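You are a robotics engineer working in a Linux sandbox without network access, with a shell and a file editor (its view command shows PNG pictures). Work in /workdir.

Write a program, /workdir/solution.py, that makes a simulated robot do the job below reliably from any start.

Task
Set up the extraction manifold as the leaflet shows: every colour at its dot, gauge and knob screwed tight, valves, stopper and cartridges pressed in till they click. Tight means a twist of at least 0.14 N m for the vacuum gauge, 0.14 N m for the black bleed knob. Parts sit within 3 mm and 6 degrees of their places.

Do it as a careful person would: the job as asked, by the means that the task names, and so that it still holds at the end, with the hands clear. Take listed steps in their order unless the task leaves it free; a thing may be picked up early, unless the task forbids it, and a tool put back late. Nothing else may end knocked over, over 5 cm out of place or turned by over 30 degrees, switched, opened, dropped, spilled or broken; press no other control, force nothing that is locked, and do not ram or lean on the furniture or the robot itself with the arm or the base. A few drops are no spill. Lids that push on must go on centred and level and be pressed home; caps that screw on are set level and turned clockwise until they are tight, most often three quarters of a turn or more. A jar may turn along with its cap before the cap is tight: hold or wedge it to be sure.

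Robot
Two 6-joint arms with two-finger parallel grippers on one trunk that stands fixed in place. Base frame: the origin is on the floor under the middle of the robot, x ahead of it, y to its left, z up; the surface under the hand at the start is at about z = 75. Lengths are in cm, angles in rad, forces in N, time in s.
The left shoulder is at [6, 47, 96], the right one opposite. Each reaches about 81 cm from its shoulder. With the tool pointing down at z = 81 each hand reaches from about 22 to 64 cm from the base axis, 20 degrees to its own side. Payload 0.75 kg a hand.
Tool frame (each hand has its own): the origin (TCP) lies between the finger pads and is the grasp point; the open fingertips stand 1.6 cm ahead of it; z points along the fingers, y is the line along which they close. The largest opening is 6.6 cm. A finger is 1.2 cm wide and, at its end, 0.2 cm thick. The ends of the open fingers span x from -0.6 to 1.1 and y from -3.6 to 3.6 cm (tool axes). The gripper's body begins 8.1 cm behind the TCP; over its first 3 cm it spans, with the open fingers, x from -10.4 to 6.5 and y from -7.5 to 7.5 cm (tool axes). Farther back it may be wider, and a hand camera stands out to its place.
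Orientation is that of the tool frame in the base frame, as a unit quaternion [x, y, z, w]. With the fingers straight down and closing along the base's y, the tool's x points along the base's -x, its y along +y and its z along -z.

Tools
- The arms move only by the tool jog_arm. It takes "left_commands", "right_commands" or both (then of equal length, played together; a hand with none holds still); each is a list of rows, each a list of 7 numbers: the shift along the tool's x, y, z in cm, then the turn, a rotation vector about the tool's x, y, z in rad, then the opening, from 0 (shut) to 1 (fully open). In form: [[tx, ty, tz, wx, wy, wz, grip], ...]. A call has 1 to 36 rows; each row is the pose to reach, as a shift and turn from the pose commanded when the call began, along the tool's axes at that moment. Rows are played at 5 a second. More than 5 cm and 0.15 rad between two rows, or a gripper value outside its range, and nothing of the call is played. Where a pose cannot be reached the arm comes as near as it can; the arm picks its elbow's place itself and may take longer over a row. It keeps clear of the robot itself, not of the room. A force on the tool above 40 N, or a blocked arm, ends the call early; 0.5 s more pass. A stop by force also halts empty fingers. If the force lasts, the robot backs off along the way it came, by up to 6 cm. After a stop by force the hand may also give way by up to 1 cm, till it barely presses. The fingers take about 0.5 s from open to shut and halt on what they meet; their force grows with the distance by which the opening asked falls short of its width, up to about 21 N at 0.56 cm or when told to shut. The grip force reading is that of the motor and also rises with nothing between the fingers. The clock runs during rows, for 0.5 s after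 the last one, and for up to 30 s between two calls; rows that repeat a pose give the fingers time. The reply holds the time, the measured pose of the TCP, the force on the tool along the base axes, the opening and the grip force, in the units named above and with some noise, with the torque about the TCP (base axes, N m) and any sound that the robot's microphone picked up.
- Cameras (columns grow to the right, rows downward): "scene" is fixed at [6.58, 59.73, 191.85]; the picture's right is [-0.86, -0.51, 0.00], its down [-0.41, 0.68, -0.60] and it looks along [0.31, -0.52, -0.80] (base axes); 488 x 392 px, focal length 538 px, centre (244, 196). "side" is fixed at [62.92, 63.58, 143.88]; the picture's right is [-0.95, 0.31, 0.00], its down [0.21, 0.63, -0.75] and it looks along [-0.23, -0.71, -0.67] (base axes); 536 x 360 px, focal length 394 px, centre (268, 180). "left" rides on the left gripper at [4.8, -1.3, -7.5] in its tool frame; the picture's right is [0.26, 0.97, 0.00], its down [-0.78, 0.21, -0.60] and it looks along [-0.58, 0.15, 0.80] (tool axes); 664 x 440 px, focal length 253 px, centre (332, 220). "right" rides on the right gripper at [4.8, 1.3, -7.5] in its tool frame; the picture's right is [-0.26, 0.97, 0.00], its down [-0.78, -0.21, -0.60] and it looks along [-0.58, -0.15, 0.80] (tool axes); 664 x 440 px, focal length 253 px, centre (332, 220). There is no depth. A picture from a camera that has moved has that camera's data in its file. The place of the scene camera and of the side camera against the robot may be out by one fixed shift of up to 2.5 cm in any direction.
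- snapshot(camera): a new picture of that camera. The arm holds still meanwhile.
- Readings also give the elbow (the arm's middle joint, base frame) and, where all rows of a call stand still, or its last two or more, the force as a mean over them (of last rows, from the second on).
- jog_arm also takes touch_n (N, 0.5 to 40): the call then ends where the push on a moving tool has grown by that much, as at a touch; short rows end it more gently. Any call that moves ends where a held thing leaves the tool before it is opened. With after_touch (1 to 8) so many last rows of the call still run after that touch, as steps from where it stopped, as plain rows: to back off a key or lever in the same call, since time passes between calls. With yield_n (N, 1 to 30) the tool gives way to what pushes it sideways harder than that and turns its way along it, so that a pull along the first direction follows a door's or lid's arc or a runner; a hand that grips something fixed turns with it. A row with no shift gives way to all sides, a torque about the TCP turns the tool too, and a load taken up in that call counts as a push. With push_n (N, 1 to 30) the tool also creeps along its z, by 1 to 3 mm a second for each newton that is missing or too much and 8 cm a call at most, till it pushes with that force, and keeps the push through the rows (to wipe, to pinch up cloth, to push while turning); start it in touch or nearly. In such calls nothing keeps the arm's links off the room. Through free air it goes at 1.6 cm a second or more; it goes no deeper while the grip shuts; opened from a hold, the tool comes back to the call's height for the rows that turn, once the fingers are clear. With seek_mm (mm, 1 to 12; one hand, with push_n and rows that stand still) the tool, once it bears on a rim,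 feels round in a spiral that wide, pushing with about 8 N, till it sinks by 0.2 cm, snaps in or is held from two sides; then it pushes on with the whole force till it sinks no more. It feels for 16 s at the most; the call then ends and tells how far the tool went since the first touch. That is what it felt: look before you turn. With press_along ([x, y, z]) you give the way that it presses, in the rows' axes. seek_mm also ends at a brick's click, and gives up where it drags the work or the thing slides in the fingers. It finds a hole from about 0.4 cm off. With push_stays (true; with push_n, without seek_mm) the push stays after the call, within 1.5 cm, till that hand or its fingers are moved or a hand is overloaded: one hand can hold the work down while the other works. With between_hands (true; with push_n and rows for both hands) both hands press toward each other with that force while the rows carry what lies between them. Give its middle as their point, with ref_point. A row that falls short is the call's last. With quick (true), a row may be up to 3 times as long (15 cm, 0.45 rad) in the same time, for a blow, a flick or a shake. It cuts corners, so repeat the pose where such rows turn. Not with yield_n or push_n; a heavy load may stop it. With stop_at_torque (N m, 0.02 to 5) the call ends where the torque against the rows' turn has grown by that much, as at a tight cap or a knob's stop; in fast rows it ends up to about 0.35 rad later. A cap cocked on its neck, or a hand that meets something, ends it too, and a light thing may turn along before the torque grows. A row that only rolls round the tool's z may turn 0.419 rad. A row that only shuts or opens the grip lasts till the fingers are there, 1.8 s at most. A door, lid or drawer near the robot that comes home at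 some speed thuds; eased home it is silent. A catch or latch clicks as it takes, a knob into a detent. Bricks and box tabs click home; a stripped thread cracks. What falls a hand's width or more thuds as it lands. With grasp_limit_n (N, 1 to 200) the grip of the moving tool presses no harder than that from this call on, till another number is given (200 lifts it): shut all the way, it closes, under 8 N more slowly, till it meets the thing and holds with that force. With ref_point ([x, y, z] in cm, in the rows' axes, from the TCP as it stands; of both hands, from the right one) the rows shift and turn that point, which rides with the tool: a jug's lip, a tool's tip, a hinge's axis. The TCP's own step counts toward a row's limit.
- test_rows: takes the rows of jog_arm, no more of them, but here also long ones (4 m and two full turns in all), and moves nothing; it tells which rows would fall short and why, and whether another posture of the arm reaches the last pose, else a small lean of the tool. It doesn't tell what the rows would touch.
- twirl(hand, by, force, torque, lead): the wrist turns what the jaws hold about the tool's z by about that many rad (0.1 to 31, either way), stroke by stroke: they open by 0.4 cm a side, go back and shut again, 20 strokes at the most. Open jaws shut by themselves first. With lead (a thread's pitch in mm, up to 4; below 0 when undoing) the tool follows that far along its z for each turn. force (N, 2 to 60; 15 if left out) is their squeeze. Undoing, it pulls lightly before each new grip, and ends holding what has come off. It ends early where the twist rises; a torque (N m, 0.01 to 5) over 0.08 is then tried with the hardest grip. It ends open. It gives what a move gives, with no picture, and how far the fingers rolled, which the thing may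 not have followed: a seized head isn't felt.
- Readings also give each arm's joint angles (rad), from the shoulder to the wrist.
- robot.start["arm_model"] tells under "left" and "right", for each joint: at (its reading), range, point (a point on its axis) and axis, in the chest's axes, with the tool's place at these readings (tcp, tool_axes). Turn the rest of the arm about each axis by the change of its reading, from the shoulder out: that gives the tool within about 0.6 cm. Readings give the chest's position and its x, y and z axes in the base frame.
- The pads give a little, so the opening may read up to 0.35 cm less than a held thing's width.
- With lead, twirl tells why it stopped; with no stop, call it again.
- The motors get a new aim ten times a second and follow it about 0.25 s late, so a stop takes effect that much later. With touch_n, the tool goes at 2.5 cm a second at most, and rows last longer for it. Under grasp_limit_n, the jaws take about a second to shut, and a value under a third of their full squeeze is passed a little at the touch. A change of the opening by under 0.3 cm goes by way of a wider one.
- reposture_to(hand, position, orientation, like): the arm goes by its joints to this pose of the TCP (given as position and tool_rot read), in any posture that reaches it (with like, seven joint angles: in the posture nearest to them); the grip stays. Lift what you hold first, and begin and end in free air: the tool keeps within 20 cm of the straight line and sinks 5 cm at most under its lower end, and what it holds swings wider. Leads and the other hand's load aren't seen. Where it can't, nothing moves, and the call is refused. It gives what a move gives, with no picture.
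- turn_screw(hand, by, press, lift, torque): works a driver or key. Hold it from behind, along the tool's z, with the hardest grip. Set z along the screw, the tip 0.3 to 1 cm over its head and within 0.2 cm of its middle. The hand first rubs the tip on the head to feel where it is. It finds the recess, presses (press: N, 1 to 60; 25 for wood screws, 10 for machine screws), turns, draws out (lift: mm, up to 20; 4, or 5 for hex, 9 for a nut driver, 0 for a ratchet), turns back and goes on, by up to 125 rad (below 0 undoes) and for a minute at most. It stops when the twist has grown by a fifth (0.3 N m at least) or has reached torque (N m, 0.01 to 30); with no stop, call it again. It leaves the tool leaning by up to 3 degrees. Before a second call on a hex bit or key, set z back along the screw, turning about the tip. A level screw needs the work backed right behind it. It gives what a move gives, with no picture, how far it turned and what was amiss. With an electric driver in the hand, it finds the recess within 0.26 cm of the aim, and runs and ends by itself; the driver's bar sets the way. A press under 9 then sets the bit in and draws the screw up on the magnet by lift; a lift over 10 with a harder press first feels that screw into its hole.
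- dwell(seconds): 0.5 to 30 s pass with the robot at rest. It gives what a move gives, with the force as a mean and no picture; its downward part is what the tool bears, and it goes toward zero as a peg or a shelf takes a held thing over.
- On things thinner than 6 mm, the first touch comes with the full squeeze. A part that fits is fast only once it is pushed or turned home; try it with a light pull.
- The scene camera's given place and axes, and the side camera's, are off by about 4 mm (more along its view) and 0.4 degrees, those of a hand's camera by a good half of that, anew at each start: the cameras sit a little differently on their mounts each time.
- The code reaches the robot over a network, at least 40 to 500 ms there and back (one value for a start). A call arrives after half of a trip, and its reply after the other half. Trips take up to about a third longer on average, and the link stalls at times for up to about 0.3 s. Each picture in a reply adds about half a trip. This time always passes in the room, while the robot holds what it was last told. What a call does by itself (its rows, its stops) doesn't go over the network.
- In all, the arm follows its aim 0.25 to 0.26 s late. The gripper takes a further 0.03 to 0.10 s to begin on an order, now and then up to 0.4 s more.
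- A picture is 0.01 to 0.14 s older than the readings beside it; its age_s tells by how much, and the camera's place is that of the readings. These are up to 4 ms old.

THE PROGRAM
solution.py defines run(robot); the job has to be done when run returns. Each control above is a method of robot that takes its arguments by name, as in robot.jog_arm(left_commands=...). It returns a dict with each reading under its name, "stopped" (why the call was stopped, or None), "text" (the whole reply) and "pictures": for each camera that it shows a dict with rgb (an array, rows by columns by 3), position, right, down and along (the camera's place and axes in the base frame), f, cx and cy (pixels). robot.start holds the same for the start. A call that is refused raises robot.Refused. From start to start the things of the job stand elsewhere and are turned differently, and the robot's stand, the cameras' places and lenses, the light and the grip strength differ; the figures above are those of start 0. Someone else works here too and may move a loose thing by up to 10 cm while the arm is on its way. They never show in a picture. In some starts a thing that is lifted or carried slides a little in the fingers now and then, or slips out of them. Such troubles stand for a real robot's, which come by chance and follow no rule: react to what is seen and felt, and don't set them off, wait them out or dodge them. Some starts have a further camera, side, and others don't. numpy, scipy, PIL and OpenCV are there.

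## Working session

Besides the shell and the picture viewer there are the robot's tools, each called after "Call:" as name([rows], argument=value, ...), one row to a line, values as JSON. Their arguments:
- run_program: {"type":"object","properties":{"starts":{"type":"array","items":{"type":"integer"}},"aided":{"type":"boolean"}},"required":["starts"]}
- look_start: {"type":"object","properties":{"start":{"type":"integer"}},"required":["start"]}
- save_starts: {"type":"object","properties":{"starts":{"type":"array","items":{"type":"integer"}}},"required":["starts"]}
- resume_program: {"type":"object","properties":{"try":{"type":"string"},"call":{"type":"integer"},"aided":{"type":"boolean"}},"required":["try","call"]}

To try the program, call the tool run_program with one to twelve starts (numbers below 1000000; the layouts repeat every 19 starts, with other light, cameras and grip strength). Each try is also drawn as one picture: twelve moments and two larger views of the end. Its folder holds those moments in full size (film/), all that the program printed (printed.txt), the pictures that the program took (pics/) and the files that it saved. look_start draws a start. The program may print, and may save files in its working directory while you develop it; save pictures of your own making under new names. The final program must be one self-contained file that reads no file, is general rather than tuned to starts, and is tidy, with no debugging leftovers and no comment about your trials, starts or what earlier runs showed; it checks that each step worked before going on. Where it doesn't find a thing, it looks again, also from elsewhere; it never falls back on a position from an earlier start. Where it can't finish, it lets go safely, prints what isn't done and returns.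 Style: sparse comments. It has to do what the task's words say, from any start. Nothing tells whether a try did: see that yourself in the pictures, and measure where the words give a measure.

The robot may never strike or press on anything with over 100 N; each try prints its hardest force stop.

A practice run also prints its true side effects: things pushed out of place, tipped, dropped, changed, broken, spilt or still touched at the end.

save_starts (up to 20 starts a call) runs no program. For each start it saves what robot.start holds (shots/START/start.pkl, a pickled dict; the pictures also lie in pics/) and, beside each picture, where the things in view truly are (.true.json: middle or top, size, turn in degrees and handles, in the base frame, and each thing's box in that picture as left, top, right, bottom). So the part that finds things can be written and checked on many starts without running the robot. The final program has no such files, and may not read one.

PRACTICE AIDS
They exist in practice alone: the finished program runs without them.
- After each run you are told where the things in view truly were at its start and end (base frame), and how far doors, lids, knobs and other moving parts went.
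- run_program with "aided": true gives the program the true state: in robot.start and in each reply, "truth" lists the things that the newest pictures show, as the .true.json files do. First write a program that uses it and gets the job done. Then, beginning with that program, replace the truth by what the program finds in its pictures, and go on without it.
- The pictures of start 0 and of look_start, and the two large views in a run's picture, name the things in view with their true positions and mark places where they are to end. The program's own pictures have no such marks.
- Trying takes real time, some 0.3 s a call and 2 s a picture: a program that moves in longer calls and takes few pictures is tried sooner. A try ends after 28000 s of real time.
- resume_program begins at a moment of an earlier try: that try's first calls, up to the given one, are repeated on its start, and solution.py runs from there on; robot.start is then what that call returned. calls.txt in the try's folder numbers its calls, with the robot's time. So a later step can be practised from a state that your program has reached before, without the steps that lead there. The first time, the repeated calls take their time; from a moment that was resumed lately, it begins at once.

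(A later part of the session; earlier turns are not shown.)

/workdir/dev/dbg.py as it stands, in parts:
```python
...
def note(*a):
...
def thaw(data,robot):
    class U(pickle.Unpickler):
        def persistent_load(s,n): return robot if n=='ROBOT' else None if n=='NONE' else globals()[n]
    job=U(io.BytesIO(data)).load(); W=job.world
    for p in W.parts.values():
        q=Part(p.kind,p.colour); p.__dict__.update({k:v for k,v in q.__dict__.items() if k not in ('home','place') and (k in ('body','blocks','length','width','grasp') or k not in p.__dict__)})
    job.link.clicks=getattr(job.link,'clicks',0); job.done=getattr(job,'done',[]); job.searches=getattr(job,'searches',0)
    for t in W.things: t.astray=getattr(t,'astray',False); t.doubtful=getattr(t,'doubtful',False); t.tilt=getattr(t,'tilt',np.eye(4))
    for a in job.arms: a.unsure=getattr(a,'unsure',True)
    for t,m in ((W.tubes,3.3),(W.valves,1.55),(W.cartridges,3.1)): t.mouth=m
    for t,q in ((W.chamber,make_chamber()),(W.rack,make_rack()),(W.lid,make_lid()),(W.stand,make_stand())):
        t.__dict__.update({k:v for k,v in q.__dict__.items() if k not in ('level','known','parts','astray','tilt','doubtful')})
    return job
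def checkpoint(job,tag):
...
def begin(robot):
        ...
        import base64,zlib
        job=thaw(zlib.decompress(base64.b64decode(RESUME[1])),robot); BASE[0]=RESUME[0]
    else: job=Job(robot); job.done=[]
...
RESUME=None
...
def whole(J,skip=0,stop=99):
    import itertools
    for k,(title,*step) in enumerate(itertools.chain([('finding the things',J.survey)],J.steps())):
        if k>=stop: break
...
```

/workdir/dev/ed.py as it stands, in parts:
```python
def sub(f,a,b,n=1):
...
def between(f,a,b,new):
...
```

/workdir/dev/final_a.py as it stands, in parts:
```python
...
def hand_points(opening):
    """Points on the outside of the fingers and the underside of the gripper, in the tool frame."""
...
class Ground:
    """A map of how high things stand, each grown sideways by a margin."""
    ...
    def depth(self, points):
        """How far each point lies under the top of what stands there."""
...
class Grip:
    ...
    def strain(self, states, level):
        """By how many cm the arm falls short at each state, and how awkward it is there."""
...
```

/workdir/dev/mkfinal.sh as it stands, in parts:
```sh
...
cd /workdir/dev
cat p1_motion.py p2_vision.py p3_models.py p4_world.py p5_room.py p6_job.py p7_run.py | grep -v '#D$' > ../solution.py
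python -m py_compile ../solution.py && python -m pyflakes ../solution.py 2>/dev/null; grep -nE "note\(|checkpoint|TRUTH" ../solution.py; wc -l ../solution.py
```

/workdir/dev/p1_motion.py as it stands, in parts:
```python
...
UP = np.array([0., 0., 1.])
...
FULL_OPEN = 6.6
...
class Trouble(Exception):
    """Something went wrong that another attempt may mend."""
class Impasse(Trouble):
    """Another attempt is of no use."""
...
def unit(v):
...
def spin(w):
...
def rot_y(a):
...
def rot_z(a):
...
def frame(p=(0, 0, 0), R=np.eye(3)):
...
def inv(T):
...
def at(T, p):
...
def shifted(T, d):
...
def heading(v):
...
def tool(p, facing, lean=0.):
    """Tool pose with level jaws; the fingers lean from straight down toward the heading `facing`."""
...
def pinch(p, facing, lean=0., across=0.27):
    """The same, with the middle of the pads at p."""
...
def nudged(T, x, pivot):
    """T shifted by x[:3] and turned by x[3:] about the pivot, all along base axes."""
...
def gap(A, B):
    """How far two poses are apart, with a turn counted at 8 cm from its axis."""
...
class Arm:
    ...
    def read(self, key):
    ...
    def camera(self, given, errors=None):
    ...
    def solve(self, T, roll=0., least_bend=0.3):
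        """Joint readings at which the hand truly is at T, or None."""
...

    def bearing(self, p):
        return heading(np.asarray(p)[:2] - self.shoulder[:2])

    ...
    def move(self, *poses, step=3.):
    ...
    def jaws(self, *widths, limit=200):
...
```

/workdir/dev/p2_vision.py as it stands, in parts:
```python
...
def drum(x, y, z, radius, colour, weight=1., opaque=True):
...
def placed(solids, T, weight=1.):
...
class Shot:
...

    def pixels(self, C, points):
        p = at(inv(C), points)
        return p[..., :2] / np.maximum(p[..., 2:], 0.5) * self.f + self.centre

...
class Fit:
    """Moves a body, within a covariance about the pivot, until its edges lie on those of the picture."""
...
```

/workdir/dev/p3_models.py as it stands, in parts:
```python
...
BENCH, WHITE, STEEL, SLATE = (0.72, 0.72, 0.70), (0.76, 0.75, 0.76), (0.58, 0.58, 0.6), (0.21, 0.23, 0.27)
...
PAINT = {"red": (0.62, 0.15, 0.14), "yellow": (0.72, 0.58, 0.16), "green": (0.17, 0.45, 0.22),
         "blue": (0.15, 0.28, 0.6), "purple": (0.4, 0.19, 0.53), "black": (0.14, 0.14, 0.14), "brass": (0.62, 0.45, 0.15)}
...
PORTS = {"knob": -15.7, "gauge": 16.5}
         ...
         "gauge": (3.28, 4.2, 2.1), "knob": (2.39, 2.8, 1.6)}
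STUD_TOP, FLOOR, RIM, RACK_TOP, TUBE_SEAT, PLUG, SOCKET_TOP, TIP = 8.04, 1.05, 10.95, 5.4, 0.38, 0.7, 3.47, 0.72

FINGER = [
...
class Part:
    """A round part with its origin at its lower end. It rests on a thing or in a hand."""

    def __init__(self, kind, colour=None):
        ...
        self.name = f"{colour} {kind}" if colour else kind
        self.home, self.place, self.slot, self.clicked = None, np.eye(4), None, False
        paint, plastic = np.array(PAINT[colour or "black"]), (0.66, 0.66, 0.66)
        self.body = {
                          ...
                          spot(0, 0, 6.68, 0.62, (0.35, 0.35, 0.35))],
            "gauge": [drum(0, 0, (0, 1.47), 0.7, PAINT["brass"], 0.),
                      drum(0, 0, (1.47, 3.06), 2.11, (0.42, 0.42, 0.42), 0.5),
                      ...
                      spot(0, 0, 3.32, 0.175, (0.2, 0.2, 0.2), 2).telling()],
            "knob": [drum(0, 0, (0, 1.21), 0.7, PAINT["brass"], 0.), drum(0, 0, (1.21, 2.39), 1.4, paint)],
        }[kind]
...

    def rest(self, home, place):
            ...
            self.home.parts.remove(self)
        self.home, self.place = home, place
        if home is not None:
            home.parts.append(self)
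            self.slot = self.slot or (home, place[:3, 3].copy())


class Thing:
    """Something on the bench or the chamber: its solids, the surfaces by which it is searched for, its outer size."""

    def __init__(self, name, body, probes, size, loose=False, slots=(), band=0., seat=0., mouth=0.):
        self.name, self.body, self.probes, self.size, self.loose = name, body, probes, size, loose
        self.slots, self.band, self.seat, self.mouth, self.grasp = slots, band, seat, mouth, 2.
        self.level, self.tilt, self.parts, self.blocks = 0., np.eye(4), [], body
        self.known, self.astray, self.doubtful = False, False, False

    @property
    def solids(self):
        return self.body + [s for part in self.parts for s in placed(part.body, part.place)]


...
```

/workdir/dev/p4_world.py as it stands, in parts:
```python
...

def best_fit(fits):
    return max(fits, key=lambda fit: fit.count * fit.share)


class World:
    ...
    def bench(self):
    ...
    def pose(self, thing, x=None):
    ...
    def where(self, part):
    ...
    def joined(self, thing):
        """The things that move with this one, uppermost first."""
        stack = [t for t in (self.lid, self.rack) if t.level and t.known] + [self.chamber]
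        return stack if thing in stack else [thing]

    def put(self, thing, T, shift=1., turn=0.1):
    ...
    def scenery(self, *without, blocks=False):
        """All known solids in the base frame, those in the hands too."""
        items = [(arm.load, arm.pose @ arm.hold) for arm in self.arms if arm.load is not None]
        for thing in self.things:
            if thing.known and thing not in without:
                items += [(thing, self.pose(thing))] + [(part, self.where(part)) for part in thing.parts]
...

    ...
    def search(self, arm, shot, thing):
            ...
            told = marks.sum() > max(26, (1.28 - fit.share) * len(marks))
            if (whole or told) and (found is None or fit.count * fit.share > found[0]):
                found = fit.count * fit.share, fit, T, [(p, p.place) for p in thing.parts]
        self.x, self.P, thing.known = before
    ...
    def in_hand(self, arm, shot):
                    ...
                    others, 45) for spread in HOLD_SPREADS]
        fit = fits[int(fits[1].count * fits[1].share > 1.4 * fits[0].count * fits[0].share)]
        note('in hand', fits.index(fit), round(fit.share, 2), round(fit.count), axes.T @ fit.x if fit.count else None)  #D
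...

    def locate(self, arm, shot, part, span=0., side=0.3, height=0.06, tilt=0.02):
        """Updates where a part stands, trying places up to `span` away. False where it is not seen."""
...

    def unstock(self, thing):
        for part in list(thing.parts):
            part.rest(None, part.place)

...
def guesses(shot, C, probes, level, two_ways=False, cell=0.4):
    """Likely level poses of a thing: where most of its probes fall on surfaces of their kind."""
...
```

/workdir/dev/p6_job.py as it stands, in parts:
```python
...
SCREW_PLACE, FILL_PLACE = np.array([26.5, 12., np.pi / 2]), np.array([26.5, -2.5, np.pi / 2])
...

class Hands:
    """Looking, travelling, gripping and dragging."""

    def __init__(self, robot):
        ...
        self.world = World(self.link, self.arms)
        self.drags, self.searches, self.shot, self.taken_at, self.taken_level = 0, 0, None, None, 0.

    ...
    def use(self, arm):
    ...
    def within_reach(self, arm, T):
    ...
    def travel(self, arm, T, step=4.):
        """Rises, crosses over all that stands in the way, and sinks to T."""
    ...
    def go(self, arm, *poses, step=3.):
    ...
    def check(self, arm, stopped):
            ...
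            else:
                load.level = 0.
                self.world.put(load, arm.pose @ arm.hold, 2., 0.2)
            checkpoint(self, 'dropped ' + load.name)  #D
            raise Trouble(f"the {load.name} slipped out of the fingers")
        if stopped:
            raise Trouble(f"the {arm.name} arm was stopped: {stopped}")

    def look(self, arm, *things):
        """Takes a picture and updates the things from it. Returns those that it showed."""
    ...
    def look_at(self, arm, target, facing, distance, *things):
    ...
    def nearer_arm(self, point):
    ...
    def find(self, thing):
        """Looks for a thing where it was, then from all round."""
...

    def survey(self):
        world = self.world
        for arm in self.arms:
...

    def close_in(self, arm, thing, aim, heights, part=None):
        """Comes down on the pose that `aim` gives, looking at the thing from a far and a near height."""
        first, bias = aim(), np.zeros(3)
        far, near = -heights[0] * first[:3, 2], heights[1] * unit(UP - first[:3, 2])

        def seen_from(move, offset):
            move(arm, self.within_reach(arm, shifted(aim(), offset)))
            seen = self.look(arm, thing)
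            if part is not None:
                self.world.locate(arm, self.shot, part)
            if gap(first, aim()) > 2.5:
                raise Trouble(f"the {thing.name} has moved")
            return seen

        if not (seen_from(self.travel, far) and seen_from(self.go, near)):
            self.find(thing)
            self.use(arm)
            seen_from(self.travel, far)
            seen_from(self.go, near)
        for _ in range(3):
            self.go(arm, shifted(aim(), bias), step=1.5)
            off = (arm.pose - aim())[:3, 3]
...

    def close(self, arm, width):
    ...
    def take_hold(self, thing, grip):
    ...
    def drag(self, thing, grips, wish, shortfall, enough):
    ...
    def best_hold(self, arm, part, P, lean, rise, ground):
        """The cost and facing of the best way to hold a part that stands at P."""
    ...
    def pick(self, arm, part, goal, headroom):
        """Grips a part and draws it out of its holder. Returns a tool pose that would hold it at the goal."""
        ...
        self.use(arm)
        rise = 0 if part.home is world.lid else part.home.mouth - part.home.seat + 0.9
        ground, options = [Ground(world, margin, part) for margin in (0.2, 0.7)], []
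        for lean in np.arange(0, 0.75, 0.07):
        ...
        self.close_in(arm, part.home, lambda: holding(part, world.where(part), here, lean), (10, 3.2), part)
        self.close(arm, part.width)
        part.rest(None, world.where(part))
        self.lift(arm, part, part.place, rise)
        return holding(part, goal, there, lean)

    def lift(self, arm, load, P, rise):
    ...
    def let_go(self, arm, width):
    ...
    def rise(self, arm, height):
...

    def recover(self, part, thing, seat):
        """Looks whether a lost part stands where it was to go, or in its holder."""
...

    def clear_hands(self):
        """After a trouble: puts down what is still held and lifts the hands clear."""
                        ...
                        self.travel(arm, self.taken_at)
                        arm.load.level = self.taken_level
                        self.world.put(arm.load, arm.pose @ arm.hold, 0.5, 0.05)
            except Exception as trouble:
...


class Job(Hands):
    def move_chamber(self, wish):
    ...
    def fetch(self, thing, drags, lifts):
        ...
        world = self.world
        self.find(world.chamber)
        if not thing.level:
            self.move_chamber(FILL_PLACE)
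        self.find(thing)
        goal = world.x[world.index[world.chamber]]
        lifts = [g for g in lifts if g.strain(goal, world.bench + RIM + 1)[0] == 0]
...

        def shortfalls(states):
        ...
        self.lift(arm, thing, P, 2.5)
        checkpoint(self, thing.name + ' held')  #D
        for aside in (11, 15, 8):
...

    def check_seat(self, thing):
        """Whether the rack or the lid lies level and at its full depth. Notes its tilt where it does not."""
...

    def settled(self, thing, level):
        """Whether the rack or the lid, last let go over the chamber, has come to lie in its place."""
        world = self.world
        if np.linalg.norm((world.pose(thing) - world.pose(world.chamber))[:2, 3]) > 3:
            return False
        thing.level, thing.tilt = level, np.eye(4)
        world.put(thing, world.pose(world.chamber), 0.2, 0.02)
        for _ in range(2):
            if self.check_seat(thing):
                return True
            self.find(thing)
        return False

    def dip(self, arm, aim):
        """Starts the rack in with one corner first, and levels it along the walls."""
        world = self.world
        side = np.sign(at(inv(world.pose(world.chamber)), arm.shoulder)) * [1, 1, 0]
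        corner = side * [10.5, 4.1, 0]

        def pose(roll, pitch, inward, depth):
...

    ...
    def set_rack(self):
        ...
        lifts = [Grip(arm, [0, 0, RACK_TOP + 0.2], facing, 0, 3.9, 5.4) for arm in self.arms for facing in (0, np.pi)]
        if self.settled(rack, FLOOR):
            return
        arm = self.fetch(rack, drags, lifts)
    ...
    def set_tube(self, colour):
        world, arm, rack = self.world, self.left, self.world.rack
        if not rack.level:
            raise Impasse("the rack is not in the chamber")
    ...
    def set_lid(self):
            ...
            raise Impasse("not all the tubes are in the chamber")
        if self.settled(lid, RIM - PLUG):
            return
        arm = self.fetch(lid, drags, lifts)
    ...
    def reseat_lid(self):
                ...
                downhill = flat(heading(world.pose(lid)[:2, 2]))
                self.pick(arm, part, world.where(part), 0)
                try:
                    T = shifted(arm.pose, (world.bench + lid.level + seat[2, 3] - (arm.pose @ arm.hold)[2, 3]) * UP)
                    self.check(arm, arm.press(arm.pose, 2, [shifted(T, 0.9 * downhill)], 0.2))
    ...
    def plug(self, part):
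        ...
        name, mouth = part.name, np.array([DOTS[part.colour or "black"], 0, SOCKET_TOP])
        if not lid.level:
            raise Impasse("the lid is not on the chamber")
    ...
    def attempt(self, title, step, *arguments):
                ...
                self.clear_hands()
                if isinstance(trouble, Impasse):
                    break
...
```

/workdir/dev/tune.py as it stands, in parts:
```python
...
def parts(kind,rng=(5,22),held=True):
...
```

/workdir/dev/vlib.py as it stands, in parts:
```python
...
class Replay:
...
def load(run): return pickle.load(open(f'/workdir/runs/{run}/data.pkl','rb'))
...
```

View /workdir/tmp/m.png

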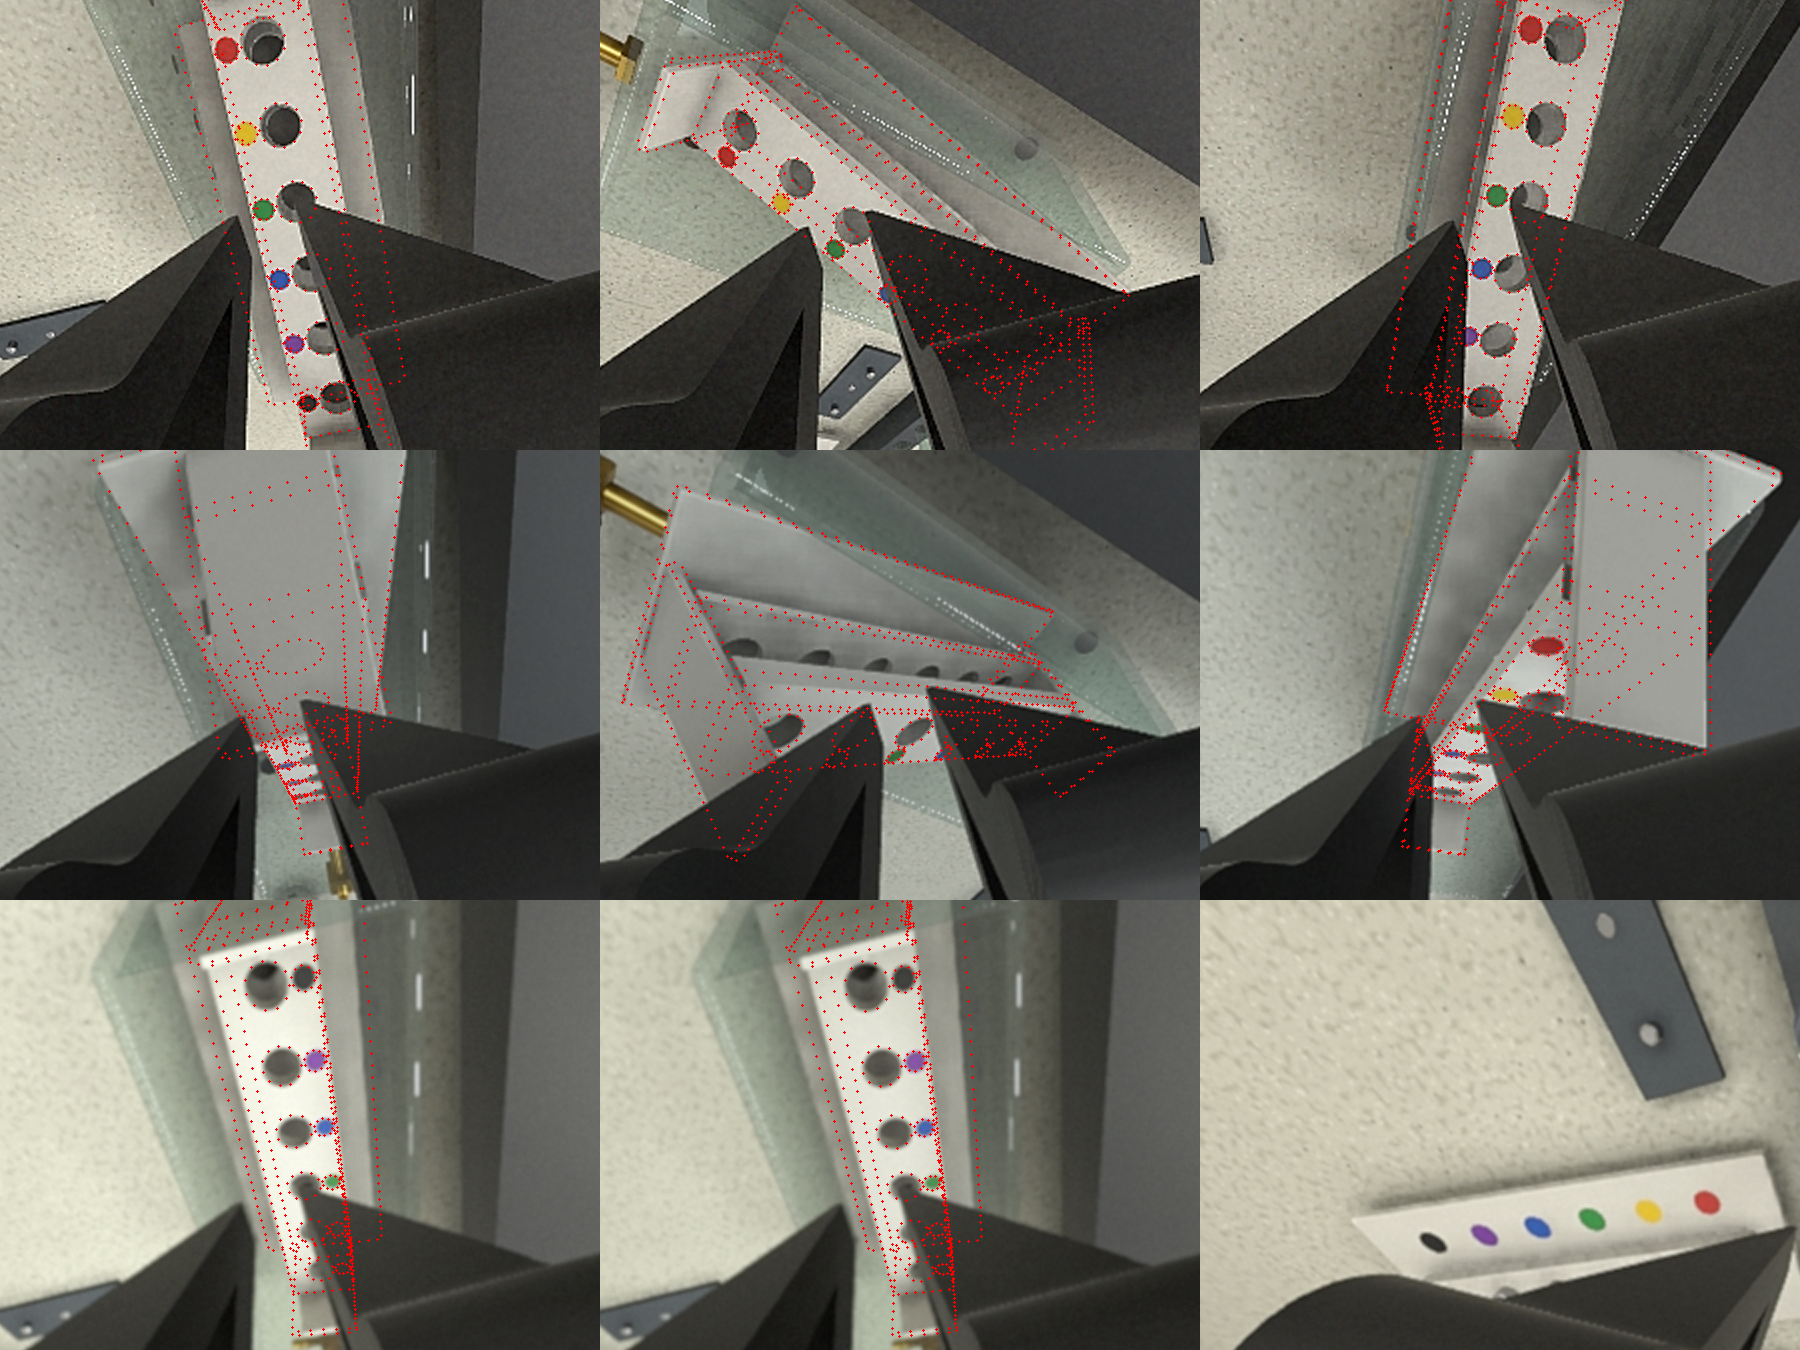

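```bash
cd /workdir/dev; cat > ed44.py <<'E'
from ed import *
# ---- motion
sub('p1_motion.py','''    def bearing(self, p):
''','''    def strain(self, T):
        """How awkward a pose is for the wrist: 1000 where it is out of reach or near a joint's limit."""
        q = self.solve(T, 0., 0.45)
        if q is None or not (abs(q[3]) < 1.35 and 0.2 < q[4] < 2.05 and abs(q[5]) < 2.75):
            return 1e3
        return abs(q[3]) + 0.3 * abs(q[5])

    def bearing(self, p):
''')
# ---- vision
sub('p2_vision.py','''    def pixels(self, C, points):
''','''    def coolness(self):
        """A grey copy that is light where a surface is bluer than the bench, as steel is that mirrors the ceiling."""
        out, rgb = copy.copy(self), cv2.GaussianBlur(self.rgb, (0, 0), 0.7) / np.array(BENCH, np.float32)
        cool = (rgb[..., 2] - rgb[..., 1]) / (rgb.mean(2) + 0.05)
        out.rgb = np.dstack([BENCH[0] + np.clip(3 * cool, 0, 0.25) + np.clip(0.6 * cool, -0.45, 0)] * 3)
        return out

    def pixels(self, C, points):
''')
s=open('p2_vision.py').read().rstrip('\n')+'''


class JointFit:
    """The same for several pictures at once, each given with its camera's pose."""

    def __init__(self, views, body, T, middle, spread, others):
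        covariance = np.diag(np.square(spread))
        for scale in (1, 0.25, 0.03):
            pivot = at(T, middle)
            fits = [Fit(shot, C, body, T, scale * covariance, pivot, others) for shot, C in views]
            good = [fit for fit in fits if fit.share > 0.35]
            if not good:
                break
            information = sum(fit.information for fit in good) + np.linalg.inv(covariance)
            T = nudged(T, np.linalg.solve(information, sum(fit.pull for fit in good)), pivot)
        self.T, self.count = T, sum(fit.count for fit in fits) * (len(good) > 1)
        self.share = self.count / (sum(fit.expected for fit in fits) + 1e-6)
'''
open('p2_vision.py','w').write(s)
# ---- models
sub('p3_models.py','''"""A round part with its origin at its lower end. It rests on a thing or in a hand."""''','''"""A round part with its origin at its lower end. It rests on a thing, in a hand, or as a stray on the bench."""''')
sub('p3_models.py','''        self.home, self.place, self.slot, self.clicked = None, np.eye(4), None, False
''','''        self.home, self.place, self.slot, self.clicked, self.stray = None, np.eye(4), None, False, False
''')
sub('p3_models.py','''        self.home, self.place = home, place
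''','''        self.home, self.place, self.stray = home, place, False
''')
sub('p3_models.py','''            self.slot = self.slot or (home, place[:3, 3].copy())
''','''            self.slot = self.slot or (home, place[:3, 3].copy())

    @property
    def head(self):
        """The middle of the gauge's or the knob's wide end."""
        return np.array([0, 0, self.body[0].half[2] + self.length / 2])

    @property
    def resting_tilts(self):
        """On its nut, on the edges of nut and head, on the head's rim, and on its face."""
        return np.array([0, np.arctan2(2 * self.body[0].half[2], self.width / 2 - NUT), np.pi / 2, np.pi])

    def head_height(self, tilt):
        ends = (0, NUT), (2 * self.body[0].half[2], self.width / 2), (self.length, self.width / 2)
        return max((self.head[2] - z) * np.cos(tilt) + radius * np.sin(tilt) for z, radius in ends)
''')
sub('p3_models.py','''(0, 1.47), 0.7, PAINT''','''(0, 1.47), NUT, PAINT''')
sub('p3_models.py','''(0, 1.21), 0.7, PAINT''','''(0, 1.21), NUT, PAINT''')
sub('p3_models.py','''STUD_TOP, FLOOR, RIM, RACK_TOP, TUBE_SEAT, PLUG, SOCKET_TOP, TIP = 8.04, 1.05, 10.95, 5.4, 0.38, 0.7, 3.47, 0.72
''','''STUD_TOP, FLOOR, RIM, RACK_TOP, TUBE_SEAT, PLUG, SOCKET_TOP, TIP, NUT = 8.04, 1.05, 10.95, 5.4, 0.38, 0.7, 3.47, 0.72, 0.7
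# How a thing lies: level on the bench, not known since it left the fingers, in some other way, or in its place.
FLAT, LOST, ASKEW, SEATED = range(4)
''')
sub('p3_models.py','''        self.level, self.tilt, self.parts, self.blocks = 0., np.eye(4), [], body
''','''        self.lie, self.level, self.tilt, self.parts, self.blocks = FLAT, 0., np.eye(4), [], body
''')
# ---- world
sub('p4_world.py','''if t.level and t.known] +''','''if t.lie == SEATED] +''')
sub('p4_world.py','''def best_fit(fits):
    return max(fits, key=lambda fit: fit.count * fit.share)
''','''def merit(fit):
    return fit.count * fit.share


def best_fit(fits):
    return max(fits, key=merit)
''')
sub('p4_world.py','''int(fits[1].count * fits[1].share > 1.4 * fits[0].count * fits[0].share)''','''int(merit(fits[1]) > 1.4 * merit(fits[0]))''')
sub('p4_world.py','''fit.count * fit.share > found[0]):
                found = fit.count * fit.share, fit''','''merit(fit) > found[0]):
                found = merit(fit), fit''')
sub('p4_world.py','''        for thing in self.things:
            if thing.known and thing not in without:''','''        items += [(part, part.place) for part in self.parts.values() if part.stray]
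        for thing in self.things:
            if thing.known and thing not in without:''')
sub('p4_world.py','''    def unstock(self, thing):
''','''    def seek_fallen(self, views, thing):
        """The pose of the rack or the lid near its last place, at any height and slope, or None."""
        others, middle, fits = self.scenery(thing), np.mean([probe[:3] for probe in thing.probes], 0), []
        for (shot, C), height, pitch in itertools.product(views, np.linspace(0, RIM, 4), np.linspace(-0.5, 0.5, 5)):
            if height - 10 * abs(pitch) < -2 or height + 10 * abs(pitch) > RIM + 3:
                continue
            S = frame(height * UP, rot_y(pitch))
            for G in guesses(shot, C, [(*at(S, probe[:3]), *probe[3:]) for probe in thing.probes], self.bench)[:3]:
                for roll in (-0.5, 0, 0.5) * int(np.linalg.norm((G - self.pose(thing))[:2, 3]) < 16):
                    T = G @ S @ frame(middle, spin([roll, 0, 0])) @ frame(-middle)
                    ray, spread = unit(at(T, middle) - C[:3, 3]), np.diag(np.square([0.3, 0.3, 0.3, 0.1, 0.1, 0.04]))
                    spread[:3, :3] += np.outer(ray, ray)
                    spread[3:, 3:] += 0.02 * np.outer(T[:3, 0], T[:3, 0])
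                    fits.append(Fit(shot, C, thing.body, T, spread, at(T, middle), others))
        fits = [JointFit(views, thing.body, fit.T, middle, np.repeat([0.6, 0.06], 3), others)
                for fit in sorted(fits, key=merit)[-14:]]
        note('fallen', [(round(f.share, 2), round(f.count), f.T[:3, 3] - self.bench * UP, f.T[:3, 2]) for f in sorted(fits, key=merit)[:-4:-1]])  #D
        fits = [fit for fit in fits if fit.share > 0.6 and fit.count > 100]
        return best_fit(fits).T if fits else None

    def seek_stray(self, views, part, place, span):
        """The pose of the knob or the gauge within `span` of a place, however it lies, or None."""
        others, body, fits = self.scenery(part), placed(part.body, np.eye(4)), []
        body[0].weight = 1.
        if part.kind == "gauge":
            views = [(shot.coolness(), C) for shot, C in views]
            body = [drum(0, 0, (0, 1.47), NUT, [0.35] * 3), drum(0, 0, (1.47, 3.25), 2.08, [0.92] * 3)]
        steps, spread = np.arange(-span, span + 1, 7), np.diag(np.square([2, 2, 0.05, 0.01, 0.01, 0.01]))
        for x, y, tilt in itertools.product(steps, steps, part.resting_tilts):
            p = np.array([place[0] + x, place[1] + y, self.bench + part.head_height(tilt)])
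            for turn in np.arange(8 if np.sin(tilt) > 0.1 else 1) * np.pi / 4:
                T = frame(p, rot_z(turn) @ rot_y(tilt)) @ frame(-part.head)
                fits += [Fit(shot, C, body, T, spread, p, others, 45) for shot, C in views]
        fits = [JointFit(views, body, fit.T, part.head, [0.4, 0.4, 0.3, 0.2, 0.2, 0.2], others)
                for fit in sorted(fits, key=merit)[-30:]]
        note('stray', [(round(f.share, 2), round(f.count), at(f.T, part.head), f.T[:3, 2]) for f in sorted(fits, key=merit)[:-4:-1]])  #D
        fit = best_fit(fits)
        return fit.T if fit.share > (0.42 if part.kind == "gauge" else 0.7) and fit.count > 20 else None

    def unstock(self, thing):
''')
# ---- job
sub('p6_job.py','''self.drags, self.searches, self.shot, self.taken_at, self.taken_level = 0, 0, None, None, 0.''','''self.drags, self.searches, self.shot, self.taken_at = 0, 0, None, None''')
sub('p6_job.py','''                load.level = 0.
                self.world.put(load, arm.pose @ arm.hold, 2., 0.2)
            checkpoint(self, 'dropped ' + load.name)  #D
''','''                self.world.put(load, arm.pose @ arm.hold, 2., 0.2)
            self.let_go(arm, arm.read("opening") + 1.1)
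            self.rise(arm, 7)
            arm.jaws(FULL_OPEN)
            checkpoint(self, 'dropped ' + load.name)  #D
''')
sub('p6_job.py','''    def survey(self):
''','''    def look_round(self, arm, point, distance):
        """Pictures of a point from three sides, each with its camera's pose."""
        self.searches += 1
        views = []
        for turn in np.array([-0.8, 0, 0.8]) + 0.25 * np.sin(2 * self.searches):
            self.look_at(arm, point, arm.bearing(point) + turn, distance, self.world.chamber, self.world.stand)
            views.append((self.shot, arm.camera(self.shot.T)))
        return views

    def find_fallen(self, thing):
        """Finds how the rack or the lid lies after it has left the fingers."""
        world = self.world
        thing.lie, thing.level, thing.tilt = LOST, 0., np.eye(4)
        p = at(world.pose(thing), [0, 0, 9])
        for arm in sorted(self.arms, key=lambda arm: arm is not self.nearer_arm(p)):
            T = world.seek_fallen(self.look_round(arm, p, 30), thing)
            if T is not None:
                world.put(thing, T, 0.3, 0.03)
                on_bench = T[2, 3] < world.bench + 0.6 and T[2, 2] > 0.99
                thing.lie, thing.tilt = (FLAT, np.eye(4)) if on_bench else (ASKEW, inv(world.pose(thing)) @ T)
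                return
        self.find(thing)
        thing.lie = FLAT

    def find_stray(self, part):
        """Looks for the knob or the gauge on the bench, round about where it was last and then closely."""
        world, last = self.world, np.r_[at(part.place, part.head)[:2], self.world.bench + 2]
        part.rest(None, part.place)
        for shift in ([0, 0, 0], [0, 18, 0], [0, -18, 0], [15, 0, 0]):
            p = last + shift
            for distance, span in ((30, 14), (20, 0)):
                T = world.seek_stray(self.look_round(self.nearer_arm(p), p, distance), part, p, span)
                if T is None:
                    break
                p = at(T, part.head)
            else:
                part.place, part.stray = T, True
                return
        raise Impasse(f"the {part.name} is lost")

    def survey(self):
''')
between('p6_job.py','''        def seen_from(move, offset):''','''        for _ in range(3):
            self.go(arm, shifted(aim(), bias), step=1.5)''','''        def seen_from(move, offset):
            move(arm, self.within_reach(arm, shifted(aim(), offset)))
            seen = self.look(arm, thing or self.world.stand)
            located = part is not None and self.world.locate(arm, self.shot, part)
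            if gap(first, aim()) > 2.5:
                raise Trouble(f"the {(thing or part).name} has moved")
            return bool(seen) if thing else located

        if not (seen_from(self.travel, far) and seen_from(self.go, near)):
            if thing:
                self.find(thing)
                self.use(arm)
            if not (seen_from(self.travel, far) + seen_from(self.go, near) or part):
                raise Trouble(f"the {thing.name} is not where it was")
''')
sub('p6_job.py','''        rise = 0 if part.home is world.lid else part.home.mouth - part.home.seat + 0.9
''','''        rise = 0 if part.home in (None, world.lid) else part.home.mouth - part.home.seat + 0.9
''')
sub('p6_job.py','''        self.close(arm, part.width)
        part.rest(None, world.where(part))
        self.lift''','''        part.rest(None, world.where(part))
        self.close(arm, part.width)
        self.lift''')
between('p6_job.py','''    def recover(self, part, thing, seat):''','''    def clear_hands(self):''','''    def turn_up(self, part):
        """Turns a stray part as far toward upright as a wrist allows and sets it on free bench. False without room."""
        world, P, opening = self.world, part.place, part.width + 1.8
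        ground, points, leans = Ground(world, 0.5, part), hand_points(opening), np.arange(-0.8, 0.85, 0.1)
        head, tilt, rests = at(P, part.head), np.arccos(np.clip(P[2, 2], -1, 1)), part.resting_tilts
        ways, room = np.arange(12) * np.pi / 6, Ground(world, 4., part)
        spots = [np.array([x, y, world.bench]) for x in (37, 40, 43, 46) for y in range(0, 31, 5)]
        spots = [p for p in spots if room.depth(p + UP) < 0 and self.left.strain(tool(p, self.left.bearing(p))) < 1e3]

        def cost(arm, T):
            if (ground.depth(at(T, points)) + 0.1 * (1.7 - points[:, 2])).max() > 0:
                return 1e3
            return arm.strain(T) + arm.strain(shifted(T, 8 * UP))

        @functools.lru_cache(None)
        def setting(arm, lean, height):
            poses = [pinch(p + height * UP, way, lean) for p in spots for way in ways]
            return min(((cost(arm, T) + 0.02 * np.linalg.norm(T[:3, 3] - head), T) for T in poses), key=first, default=(1e3, None))

        options, facings = [], heading(P[:2, 2]) + (ways[::6] if np.sin(tilt) > 0.3 else ways)
        for arm, facing, lean in itertools.product(self.arms, facings, leans):
            raised = max(1.25 - part.head_height(tilt), 0)
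            T = pinch(head + raised * UP, facing, lean)
            taking = cost(arm, T) + 2 * (arm is not self.nearer_arm(head))
            for after in leans if taking < 1e3 else ():
                hold = inv(pinch(raised * UP, facing, lean)) @ shifted(P, -head)
                Q = pinch(np.zeros(3), 0, after) @ hold
                new = np.arccos(np.clip(Q[2, 2], -1, 1))
                rest = rests[np.abs(rests - new).argmin()]
                if abs(new - rest) < 0.2 and (rest < tilt - 0.3 or rest == 0):
                    putting, S = setting(arm, after, round(part.head_height(new) - at(Q, part.head)[2], 1))
                    options.append((taking + putting + 20 * rest + 15 * abs(new - rest), arm, T, S))
        total, arm, T, S = min(options, key=first, default=[1e3] * 4)
        note('turn up', round(total, 1), round(tilt, 2), *([arm.name, T[:3, 2], S[:3, 2], S[:3, 3]] if total < 1e3 else []))  #D
        if total >= 1e3:
            return False
        self.use(arm)
        arm.jaws(opening)
        self.travel(arm, self.within_reach(arm, shifted(T, 5 * unit(UP - T[:3, 2]))))
        self.go(arm, T, step=1.)
        part.rest(None, P)
        self.close(arm, part.width)
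        arm.load, arm.hold, self.taken_at = part, inv(arm.pose) @ P, arm.pose
        self.travel(arm, shifted(S, 4 * UP))
        self.go(arm, shifted(S, (at(S @ inv(T), head) - at(S @ arm.hold, part.head))[2] * UP - 0.1 * UP), step=0.6)
        note('set down', (arm.pose @ arm.hold)[:3, 2:], arm.read('opening'))  #D
        part.place = arm.pose @ arm.hold
        self.let_go(arm, opening)
        self.rise(arm, 6)
        return True

    def stand_up(self, part):
        """Finds the knob or the gauge that has fallen, and stands it on its nut where the left hand can take it."""
        world = self.world
        for _ in range(6):
            self.find_stray(part)
            upright_place = frame(at(part.place, part.head) - part.head)
            ground = [Ground(world, margin, part) for margin in (0.5, 1.)]
            if part.place[2, 2] > 0.96 and self.best_hold(self.left, part, upright_place, 0, 4, ground)[0] < 2:
                part.place = upright_place
                return
            if not self.turn_up(part):
                self.move_chamber(FILL_PLACE + [0, 27 if part.place[1, 3] < SCREW_PLACE[1] else -5, 0])
        raise Trouble(f"the {part.name} does not stand up")

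    def recover(self, part, thing, seat):
        """Looks whether a lost part stands where it was to go or in its holder, or has fallen on the bench."""
        world, last = self.world, part.place
        for home, place in ((thing, seat), part.slot) * (part.home is None):
            self.find(home)
            part.rest(home, frame(place))
            p = at(world.where(part), [0, 0, part.grasp])
            arm = self.nearer_arm(p)
            for turn in (0.5, -0.5):
                self.look_at(arm, p, arm.bearing(p) + turn, 20, home)
                if not world.locate(arm, self.shot, part, 0, 0.2, 0.4, 0.05):
                    break
            else:
                return
            part.rest(None, last)
        if part.home is None:
            if part.kind not in PORTS:
                raise Impasse(f"the {part.name} is lost")
            self.stand_up(part)

''')
sub('p6_job.py','''                        arm.load.level = self.taken_level
''','')
sub('p6_job.py','''class Hands:''','''def first(option):
    return option[0]


class Hands:''')
sub('p6_job.py','''first, bias = aim(), np.zeros(3)
        far, near = -heights[0] * first[:3, 2], heights[1] * unit(UP - first[:3, 2])''','''planned, bias = aim(), np.zeros(3)
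        far, near = -heights[0] * planned[:3, 2], heights[1] * unit(UP - planned[:3, 2])''')
sub('p6_job.py','''gap(first, aim()) > 2.5''','''gap(planned, aim()) > 2.5''')
s=open('p6_job.py').read().replace('key=first','key=cheapest').replace('def first(option)','def cheapest(option)'); open('p6_job.py','w').write(s)
sub('p1_motion.py','import itertools\n','import functools\nimport itertools\n')
between('p6_job.py','''        self.find(world.chamber)
        if not thing.level:''','''        goal = world.x''','''        if thing.lie in (LOST, SEATED):
            self.find_fallen(thing)
        self.find(world.chamber)
        if thing.lie == FLAT:
            self.move_chamber(FILL_PLACE)
            self.find(thing)
''')
between('p6_job.py','''        if not thing.level:
            self.drag(''','''        checkpoint(self, thing.name + ' held')''','''        if thing.lie == FLAT:
            self.drag(thing, drags, goal + [17, 0, 0], lambda states: shortfalls(states).min(0), 0.8)
            state = world.x[world.index[thing]]
            costs = 10 * shortfalls(state) + [g.strain(state, world.bench)[1] for g in lifts]
        else:
            costs = [sum(g.arm.strain(shifted(world.pose(thing) @ g.T, z * UP)) for z in (0, 12)) for g in lifts]
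        grip = lifts[np.argmin(np.add(costs, [2 * g.strain(goal, world.bench + RIM)[1] for g in lifts]))]
        note('lift', thing.name, grip.arm.name, grip.facing, np.array(costs))  #D
        arm, p = grip.arm, at(world.pose(world.chamber), [0, 0, 6])
        self.look_at(arm, p, arm.bearing(p), 28, world.chamber)
        try:
            self.take_hold(thing, grip)
        finally:
            thing.lie = LOST if thing.lie == ASKEW else FLAT
        P = world.pose(thing)
        thing.known, thing.lie, thing.tilt = False, LOST, np.eye(4)
        self.lift(arm, thing, P, 2.5)
''')
between('p6_job.py','''    def settled(self, thing, level):''','''    def dip(''','''    def settled(self, thing, level):
        """Whether the rack or the lid, let go over the chamber, has come to lie in its place."""
        world = self.world
        thing.lie, thing.level, thing.tilt = LOST, level, np.eye(4)
        for _ in range(2):
            world.put(thing, world.pose(world.chamber), 0.2, 0.02)
            if self.check_seat(thing):
                thing.lie = SEATED
                return True
            self.find(world.chamber)
        return False

    def in_place(self, thing, level):
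        world = self.world
        if thing.lie == LOST:
            self.find_fallen(thing)
        return gap(world.pose(thing), world.pose(world.chamber) @ frame(level * UP)) < 1.3 and self.settled(thing, level)

''')
sub('p6_job.py','''        if self.settled(rack, FLOOR):
            return''','''        if self.in_place(rack, FLOOR):
            return''')
sub('p6_job.py','''        if self.settled(lid, RIM - PLUG):
            return''','''        if self.in_place(lid, RIM - PLUG):
            return''')
sub('p6_job.py','if not rack.level:','if rack.lie != SEATED:')
sub('p6_job.py','if not lid.level:','if lid.lie != SEATED:',2)
sub('dbg.py',"t.tilt=getattr(t,'tilt',np.eye(4))","t.tilt=getattr(t,'tilt',np.eye(4)); t.lie=getattr(t,'lie',SEATED if t.level else FLAT if t.known or not t.loose else LOST)")
sub('dbg.py',"('level','known',","('lie','level','known',")
E
python ed44.py; grep -n "level" p6_job.py | head -40
```

```text
161:        thing.lie, thing.level, thing.tilt = LOST, 0., np.eye(4)
325:    def thing_aim(self, arm, level):
326:        return lambda height: self.world.pose(self.world.chamber) @ frame((level + height) * UP) @ inv(arm.hold)
653:            ground, level = Ground(world, 1., thing), world.bench + thing.level - 0.1
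655:                             np.sqrt((ground.depth(carried(states, g.points, level)) > 0).sum(-1)) for g in lifts])
682:        """Whether the rack or the lid lies level and at its full depth. Notes its tilt where it does not."""
684:        p = at(world.pose(world.chamber), [0, 0, thing.level + 3])
693:            raised = at(fit.T, corners)[:, 2] - world.bench - thing.level
705:    def settled(self, thing, level):
708:        thing.lie, thing.level, thing.tilt = LOST, level, np.eye(4)
717:    def in_place(self, thing, level):
721:        return gap(world.pose(thing), world.pose(world.chamber) @ frame(level * UP)) < 1.3 and self.settled(thing, level)
724:        """Starts the rack in with one corner first, and levels it along the walls."""
818:                    T = shifted(arm.pose, (world.bench + lid.level + seat[2, 3] - (arm.pose @ arm.hold)[2, 3]) * UP)
```

```bash
cd /workdir/dev; cat > ed45.py <<'E'
from ed import *
between('p6_job.py','''        try:
            self.take_hold(thing, grip)
        finally:''','''        P = world.pose(thing)
        thing.known''','''        self.take_hold(thing, grip)
''')
sub('p6_job.py','''for z in (0, 12)) for g in lifts]
''','''for z in (0, 12)) for g in lifts]
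            thing.lie = LOST
''')
sub('p6_job.py','''                self.pick(arm, part, world.where(part), 0)
                try:
''','''                try:
                    self.pick(arm, part, world.where(part), 0)
''')
between('p6_job.py','''        for home, place in ((thing, seat), part.slot)''','''        if part.home is None:
            if part.kind''','''        for home, place, needed in ((thing, seat, 2), (*part.slot, 1)) * (part.home is None):
            self.find(home)
            part.rest(home, frame(place))
            p = at(world.where(part), [0, 0, part.grasp])
            arm, sightings = self.nearer_arm(p), 0
            for turn in (0.5, -0.5):
                self.look_at(arm, p, arm.bearing(p) + turn, 20, home)
                sightings += world.locate(arm, self.shot, part, 0, 0.2, 0.4, 0.05)
            if sightings >= needed:
                return
            part.rest(None, last)
''')
sub('p6_job.py','''raise Trouble(f"the {part.name} does not stand up")''','''raise Impasse(f"the {part.name} does not stand up")''')
sub('p6_job.py','''        if lid.lie != SEATED:
            raise Impasse("the lid is not on the chamber")
        if lid.doubtful:
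''','''        if lid.lie == FLAT:
            raise Impasse("the lid is not on the chamber")
        if lid.lie != SEATED or lid.doubtful:
''')
sub('p6_job.py','''                if isinstance(trouble, Impasse):''','''                self.patience -= 1
                if isinstance(trouble, Impasse) or self.patience <= 0:''')
sub('p6_job.py','''self.drags, self.searches, self.shot, self.taken_at = 0, 0, None, None''','''self.drags, self.searches, self.shot, self.taken_at, self.patience = 0, 0, None, None, 20''')
sub('dbg.py',"job.searches=getattr(job,'searches',0)","job.searches=getattr(job,'searches',0); job.patience=getattr(job,'patience',20)")
sub('dbg.py',"""        job=thaw(zlib.decompress(base64.b64decode(RESUME[1])),robot); BASE[0]=RESUME[0]""","""        jobs=[(thaw(zlib.decompress(base64.b64decode(r[1])),robot),r[0]) for r in RESUME]
        job,BASE[0]=min(jobs,key=lambda j:abs(j[0].link.now['clock']-robot.start['clock']))""")
E
python ed45.py
cat > mk.sh <<'E'
#!/bin/bash
# mk.sh experiment.py [run_dir call]...
cd /workdir/dev
cat p1_motion.py p2_vision.py p3_models.py p4_world.py p5_room.py p6_job.py dbg.py $1 > ../solution.py
shift
if [ -n "$1" ]; then python - "$@" >> ../solution.py <<'P'
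import sys,base64,zlib
a=sys.argv[1:]
print('RESUME=%r'%[(int(c),base64.b64encode(zlib.compress(open(f'../runs/{r}/ck{c}.pkl','rb').read())).decode()) for r,c in zip(a[::2],a[1::2])])
P
fi
python -m py_compile ../solution.py && echo built
E
cat > e9.py <<'E'


@guarded
def run(J):
    W=J.world
    for a in J.arms:
        if a.grip == 0 and a.load is None: J.let_go(a, 1.1); J.rise(a,7); a.jaws(FULL_OPEN)
    if 'screwing the gauge on' in J.done: W.rack.lie=LOST
    n=len(J.done)
    whole(J,stop=n+1)
E
cat > t48.py <<'E'
from vlib import *
import time
def note(*a): print(*a)
for run,call,name,T in (('043_start166',86,'knob',([42.3,15.72,76.46],[-0.31,0.84,0.44])),('043_start171',191,'gauge',([33.4,24.2,77.13],[-0.15,-0.98,0.09])),
   ('043_start171',191,'gauge',([38,18,76],[0,0,-1.])),('043_start166',86,'knob',([38,18,75.6],[0,0,-1.])),('043_start166',86,'knob',([26,-9,76.4],[1,0,0.])),('043_start166',86,'knob',([26,10,77.4],[0,1,0.])),('043_start166',86,'knob',([44,20,76.4],[0,1,0.]))):
    rob=Replay(None); J=thaw(open(f'../runs/{run}/ck{call}.pkl','rb').read(),rob); part=J.world.parts[name]
    z=unit(np.array(T[1])); part.place=frame(T[0],rot_z(heading(z))@rot_y(np.arccos(z[2])))@frame(-part.head); part.stray=True
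    def stop(a): raise KeyboardInterrupt
    J.use=stop; t=time.time()
    try: print(J.turn_up(part))
    except KeyboardInterrupt: pass
    print(time.time()-t)
E
python t48.py
```

```text
0.8967154026031494
False
0.025064706802368164
0.46877598762512207
0.43661975860595703
False
0.025655746459960938
False
0.027925968170166016
0.515418529510498
```

```bash
cd /workdir/dev; sed -i 's/^def note.*/import vlib; vlib.note=print/' t48.py; python t48.py
```

```text
turn up 2.4 1.11 left [ 0.13 -0.37 -0.92] [-0.32  0.56 -0.76] [40.39 19.32 77.38]
0.8731412887573242
turn up 1000.0 1.48
False
0.023195505142211914
turn up 34.9 3.14 left [-0.72  0.   -0.7 ] [-0.56  0.32 -0.76] [40.68 19.61 77.75]
0.44864869117736816
turn up 35.3 3.14 left [-0.32  0.56 -0.76] [ 0.    0.72 -0.7 ] [43.   19.54 77.39]
0.416658878326416
turn up 1000.0 1.57
False
0.024385452270507812
turn up 1000.0 1.57
False
0.023994922637939453
turn up 22.3 1.57 left [ 0.  0. -1.] [-0.42  0.24 -0.88] [46.58 19.67 77.23]
0.4935643672943115
```

```bash
cd /workdir/dev; ./mk.sh e9.py 043_start166 86 043_start171 191 043_start171 254 043_start162 315
```

```text
built
```

Call:
resume_program(try="043_start166", call=86)

```text
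start 166: the program ran to its end; ended at 465 s after 173 calls; force stops 0; side effects: none; picture: runs/044_start166/film.png
truly, at the start (base frame, cm): glass vacuum chamber middle [44.2, -5.1, 80.5], turned 97.0 degrees; white tube rack middle [61.8, -16.8, 79.3], turned 104.0 degrees; manifold lid middle [63.3, 9.7, 76.7], turned -89.0 degrees; red banded collection tube middle [60.8, 28.5, 79.8], turned -90.0 degrees; yellow banded collection tube middle [49.4, 28.5, 79.8], turned -90.0 degrees; green banded collection tube middle [64.6, 28.5, 79.8], turned -90.0 degrees; blue banded collection tube middle [53.2, 28.5, 79.8], turned -90.0 degrees; purple banded collection tube middle [57.0, 28.5, 79.8], turned -90.0 degrees; red flow valve middle [51.8, -33.0, 77.4], turned -90.0 degrees; red banded sorbent cartridge middle [65.1, -40.5, 78.8], turned -90.0 degrees; yellow flow valve middle [63.2, -33.0, 77.4], turned -90.0 degrees; yellow banded sorbent cartridge middle [57.5, -40.5, 78.8], turned -90.0 degrees; green flow valve middle [48.0, -33.0, 77.4], turned -90.0 degrees; green banded sorbent cartridge middle [53.7, -40.5, 78.8], turned -90.0 degrees; blue flow valve middle [67.0, -33.0, 77.4], turned -90.0 degrees; blue banded sorbent cartridge middle [61.3, -40.5, 78.8], turned -90.0 degrees
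truly, at the end (base frame, cm): glass vacuum chamber middle [25.6, 12.7, 80.5], turned 96.0 degrees; white tube rack middle [61.8, -16.8, 79.3], turned 104.0 degrees; manifold lid middle [63.3, 9.7, 76.7], turned -89.0 degrees; red banded collection tube middle [60.8, 28.5, 79.8], turned -90.0 degrees; yellow banded collection tube middle [49.4, 28.5, 79.8], turned -90.0 degrees; green banded collection tube middle [64.6, 28.5, 79.8], turned -90.0 degrees; blue banded collection tube middle [53.2, 28.5, 79.8], turned -90.0 degrees; purple banded collection tube middle [57.0, 28.5, 79.8], turned -90.0 degrees; red flow valve middle [51.8, -33.0, 77.4], turned -90.0 degrees; red banded sorbent cartridge middle [65.1, -40.5, 78.8], turned -90.0 degrees; yellow flow valve middle [63.2, -33.0, 77.4], turned -90.0 degrees; yellow banded sorbent cartridge middle [57.5, -40.5, 78.8], turned -90.0 degrees; green flow valve middle [48.0, -33.0, 77.4], turned -90.0 degrees; green banded sorbent cartridge middle [53.7, -40.5, 78.8], turned -90.0 degrees; blue flow valve middle [67.0, -33.0, 77.4], turned -90.0 degrees; blue banded sorbent cartridge middle [61.3, -40.5, 78.8], turned -90.0 degrees
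```

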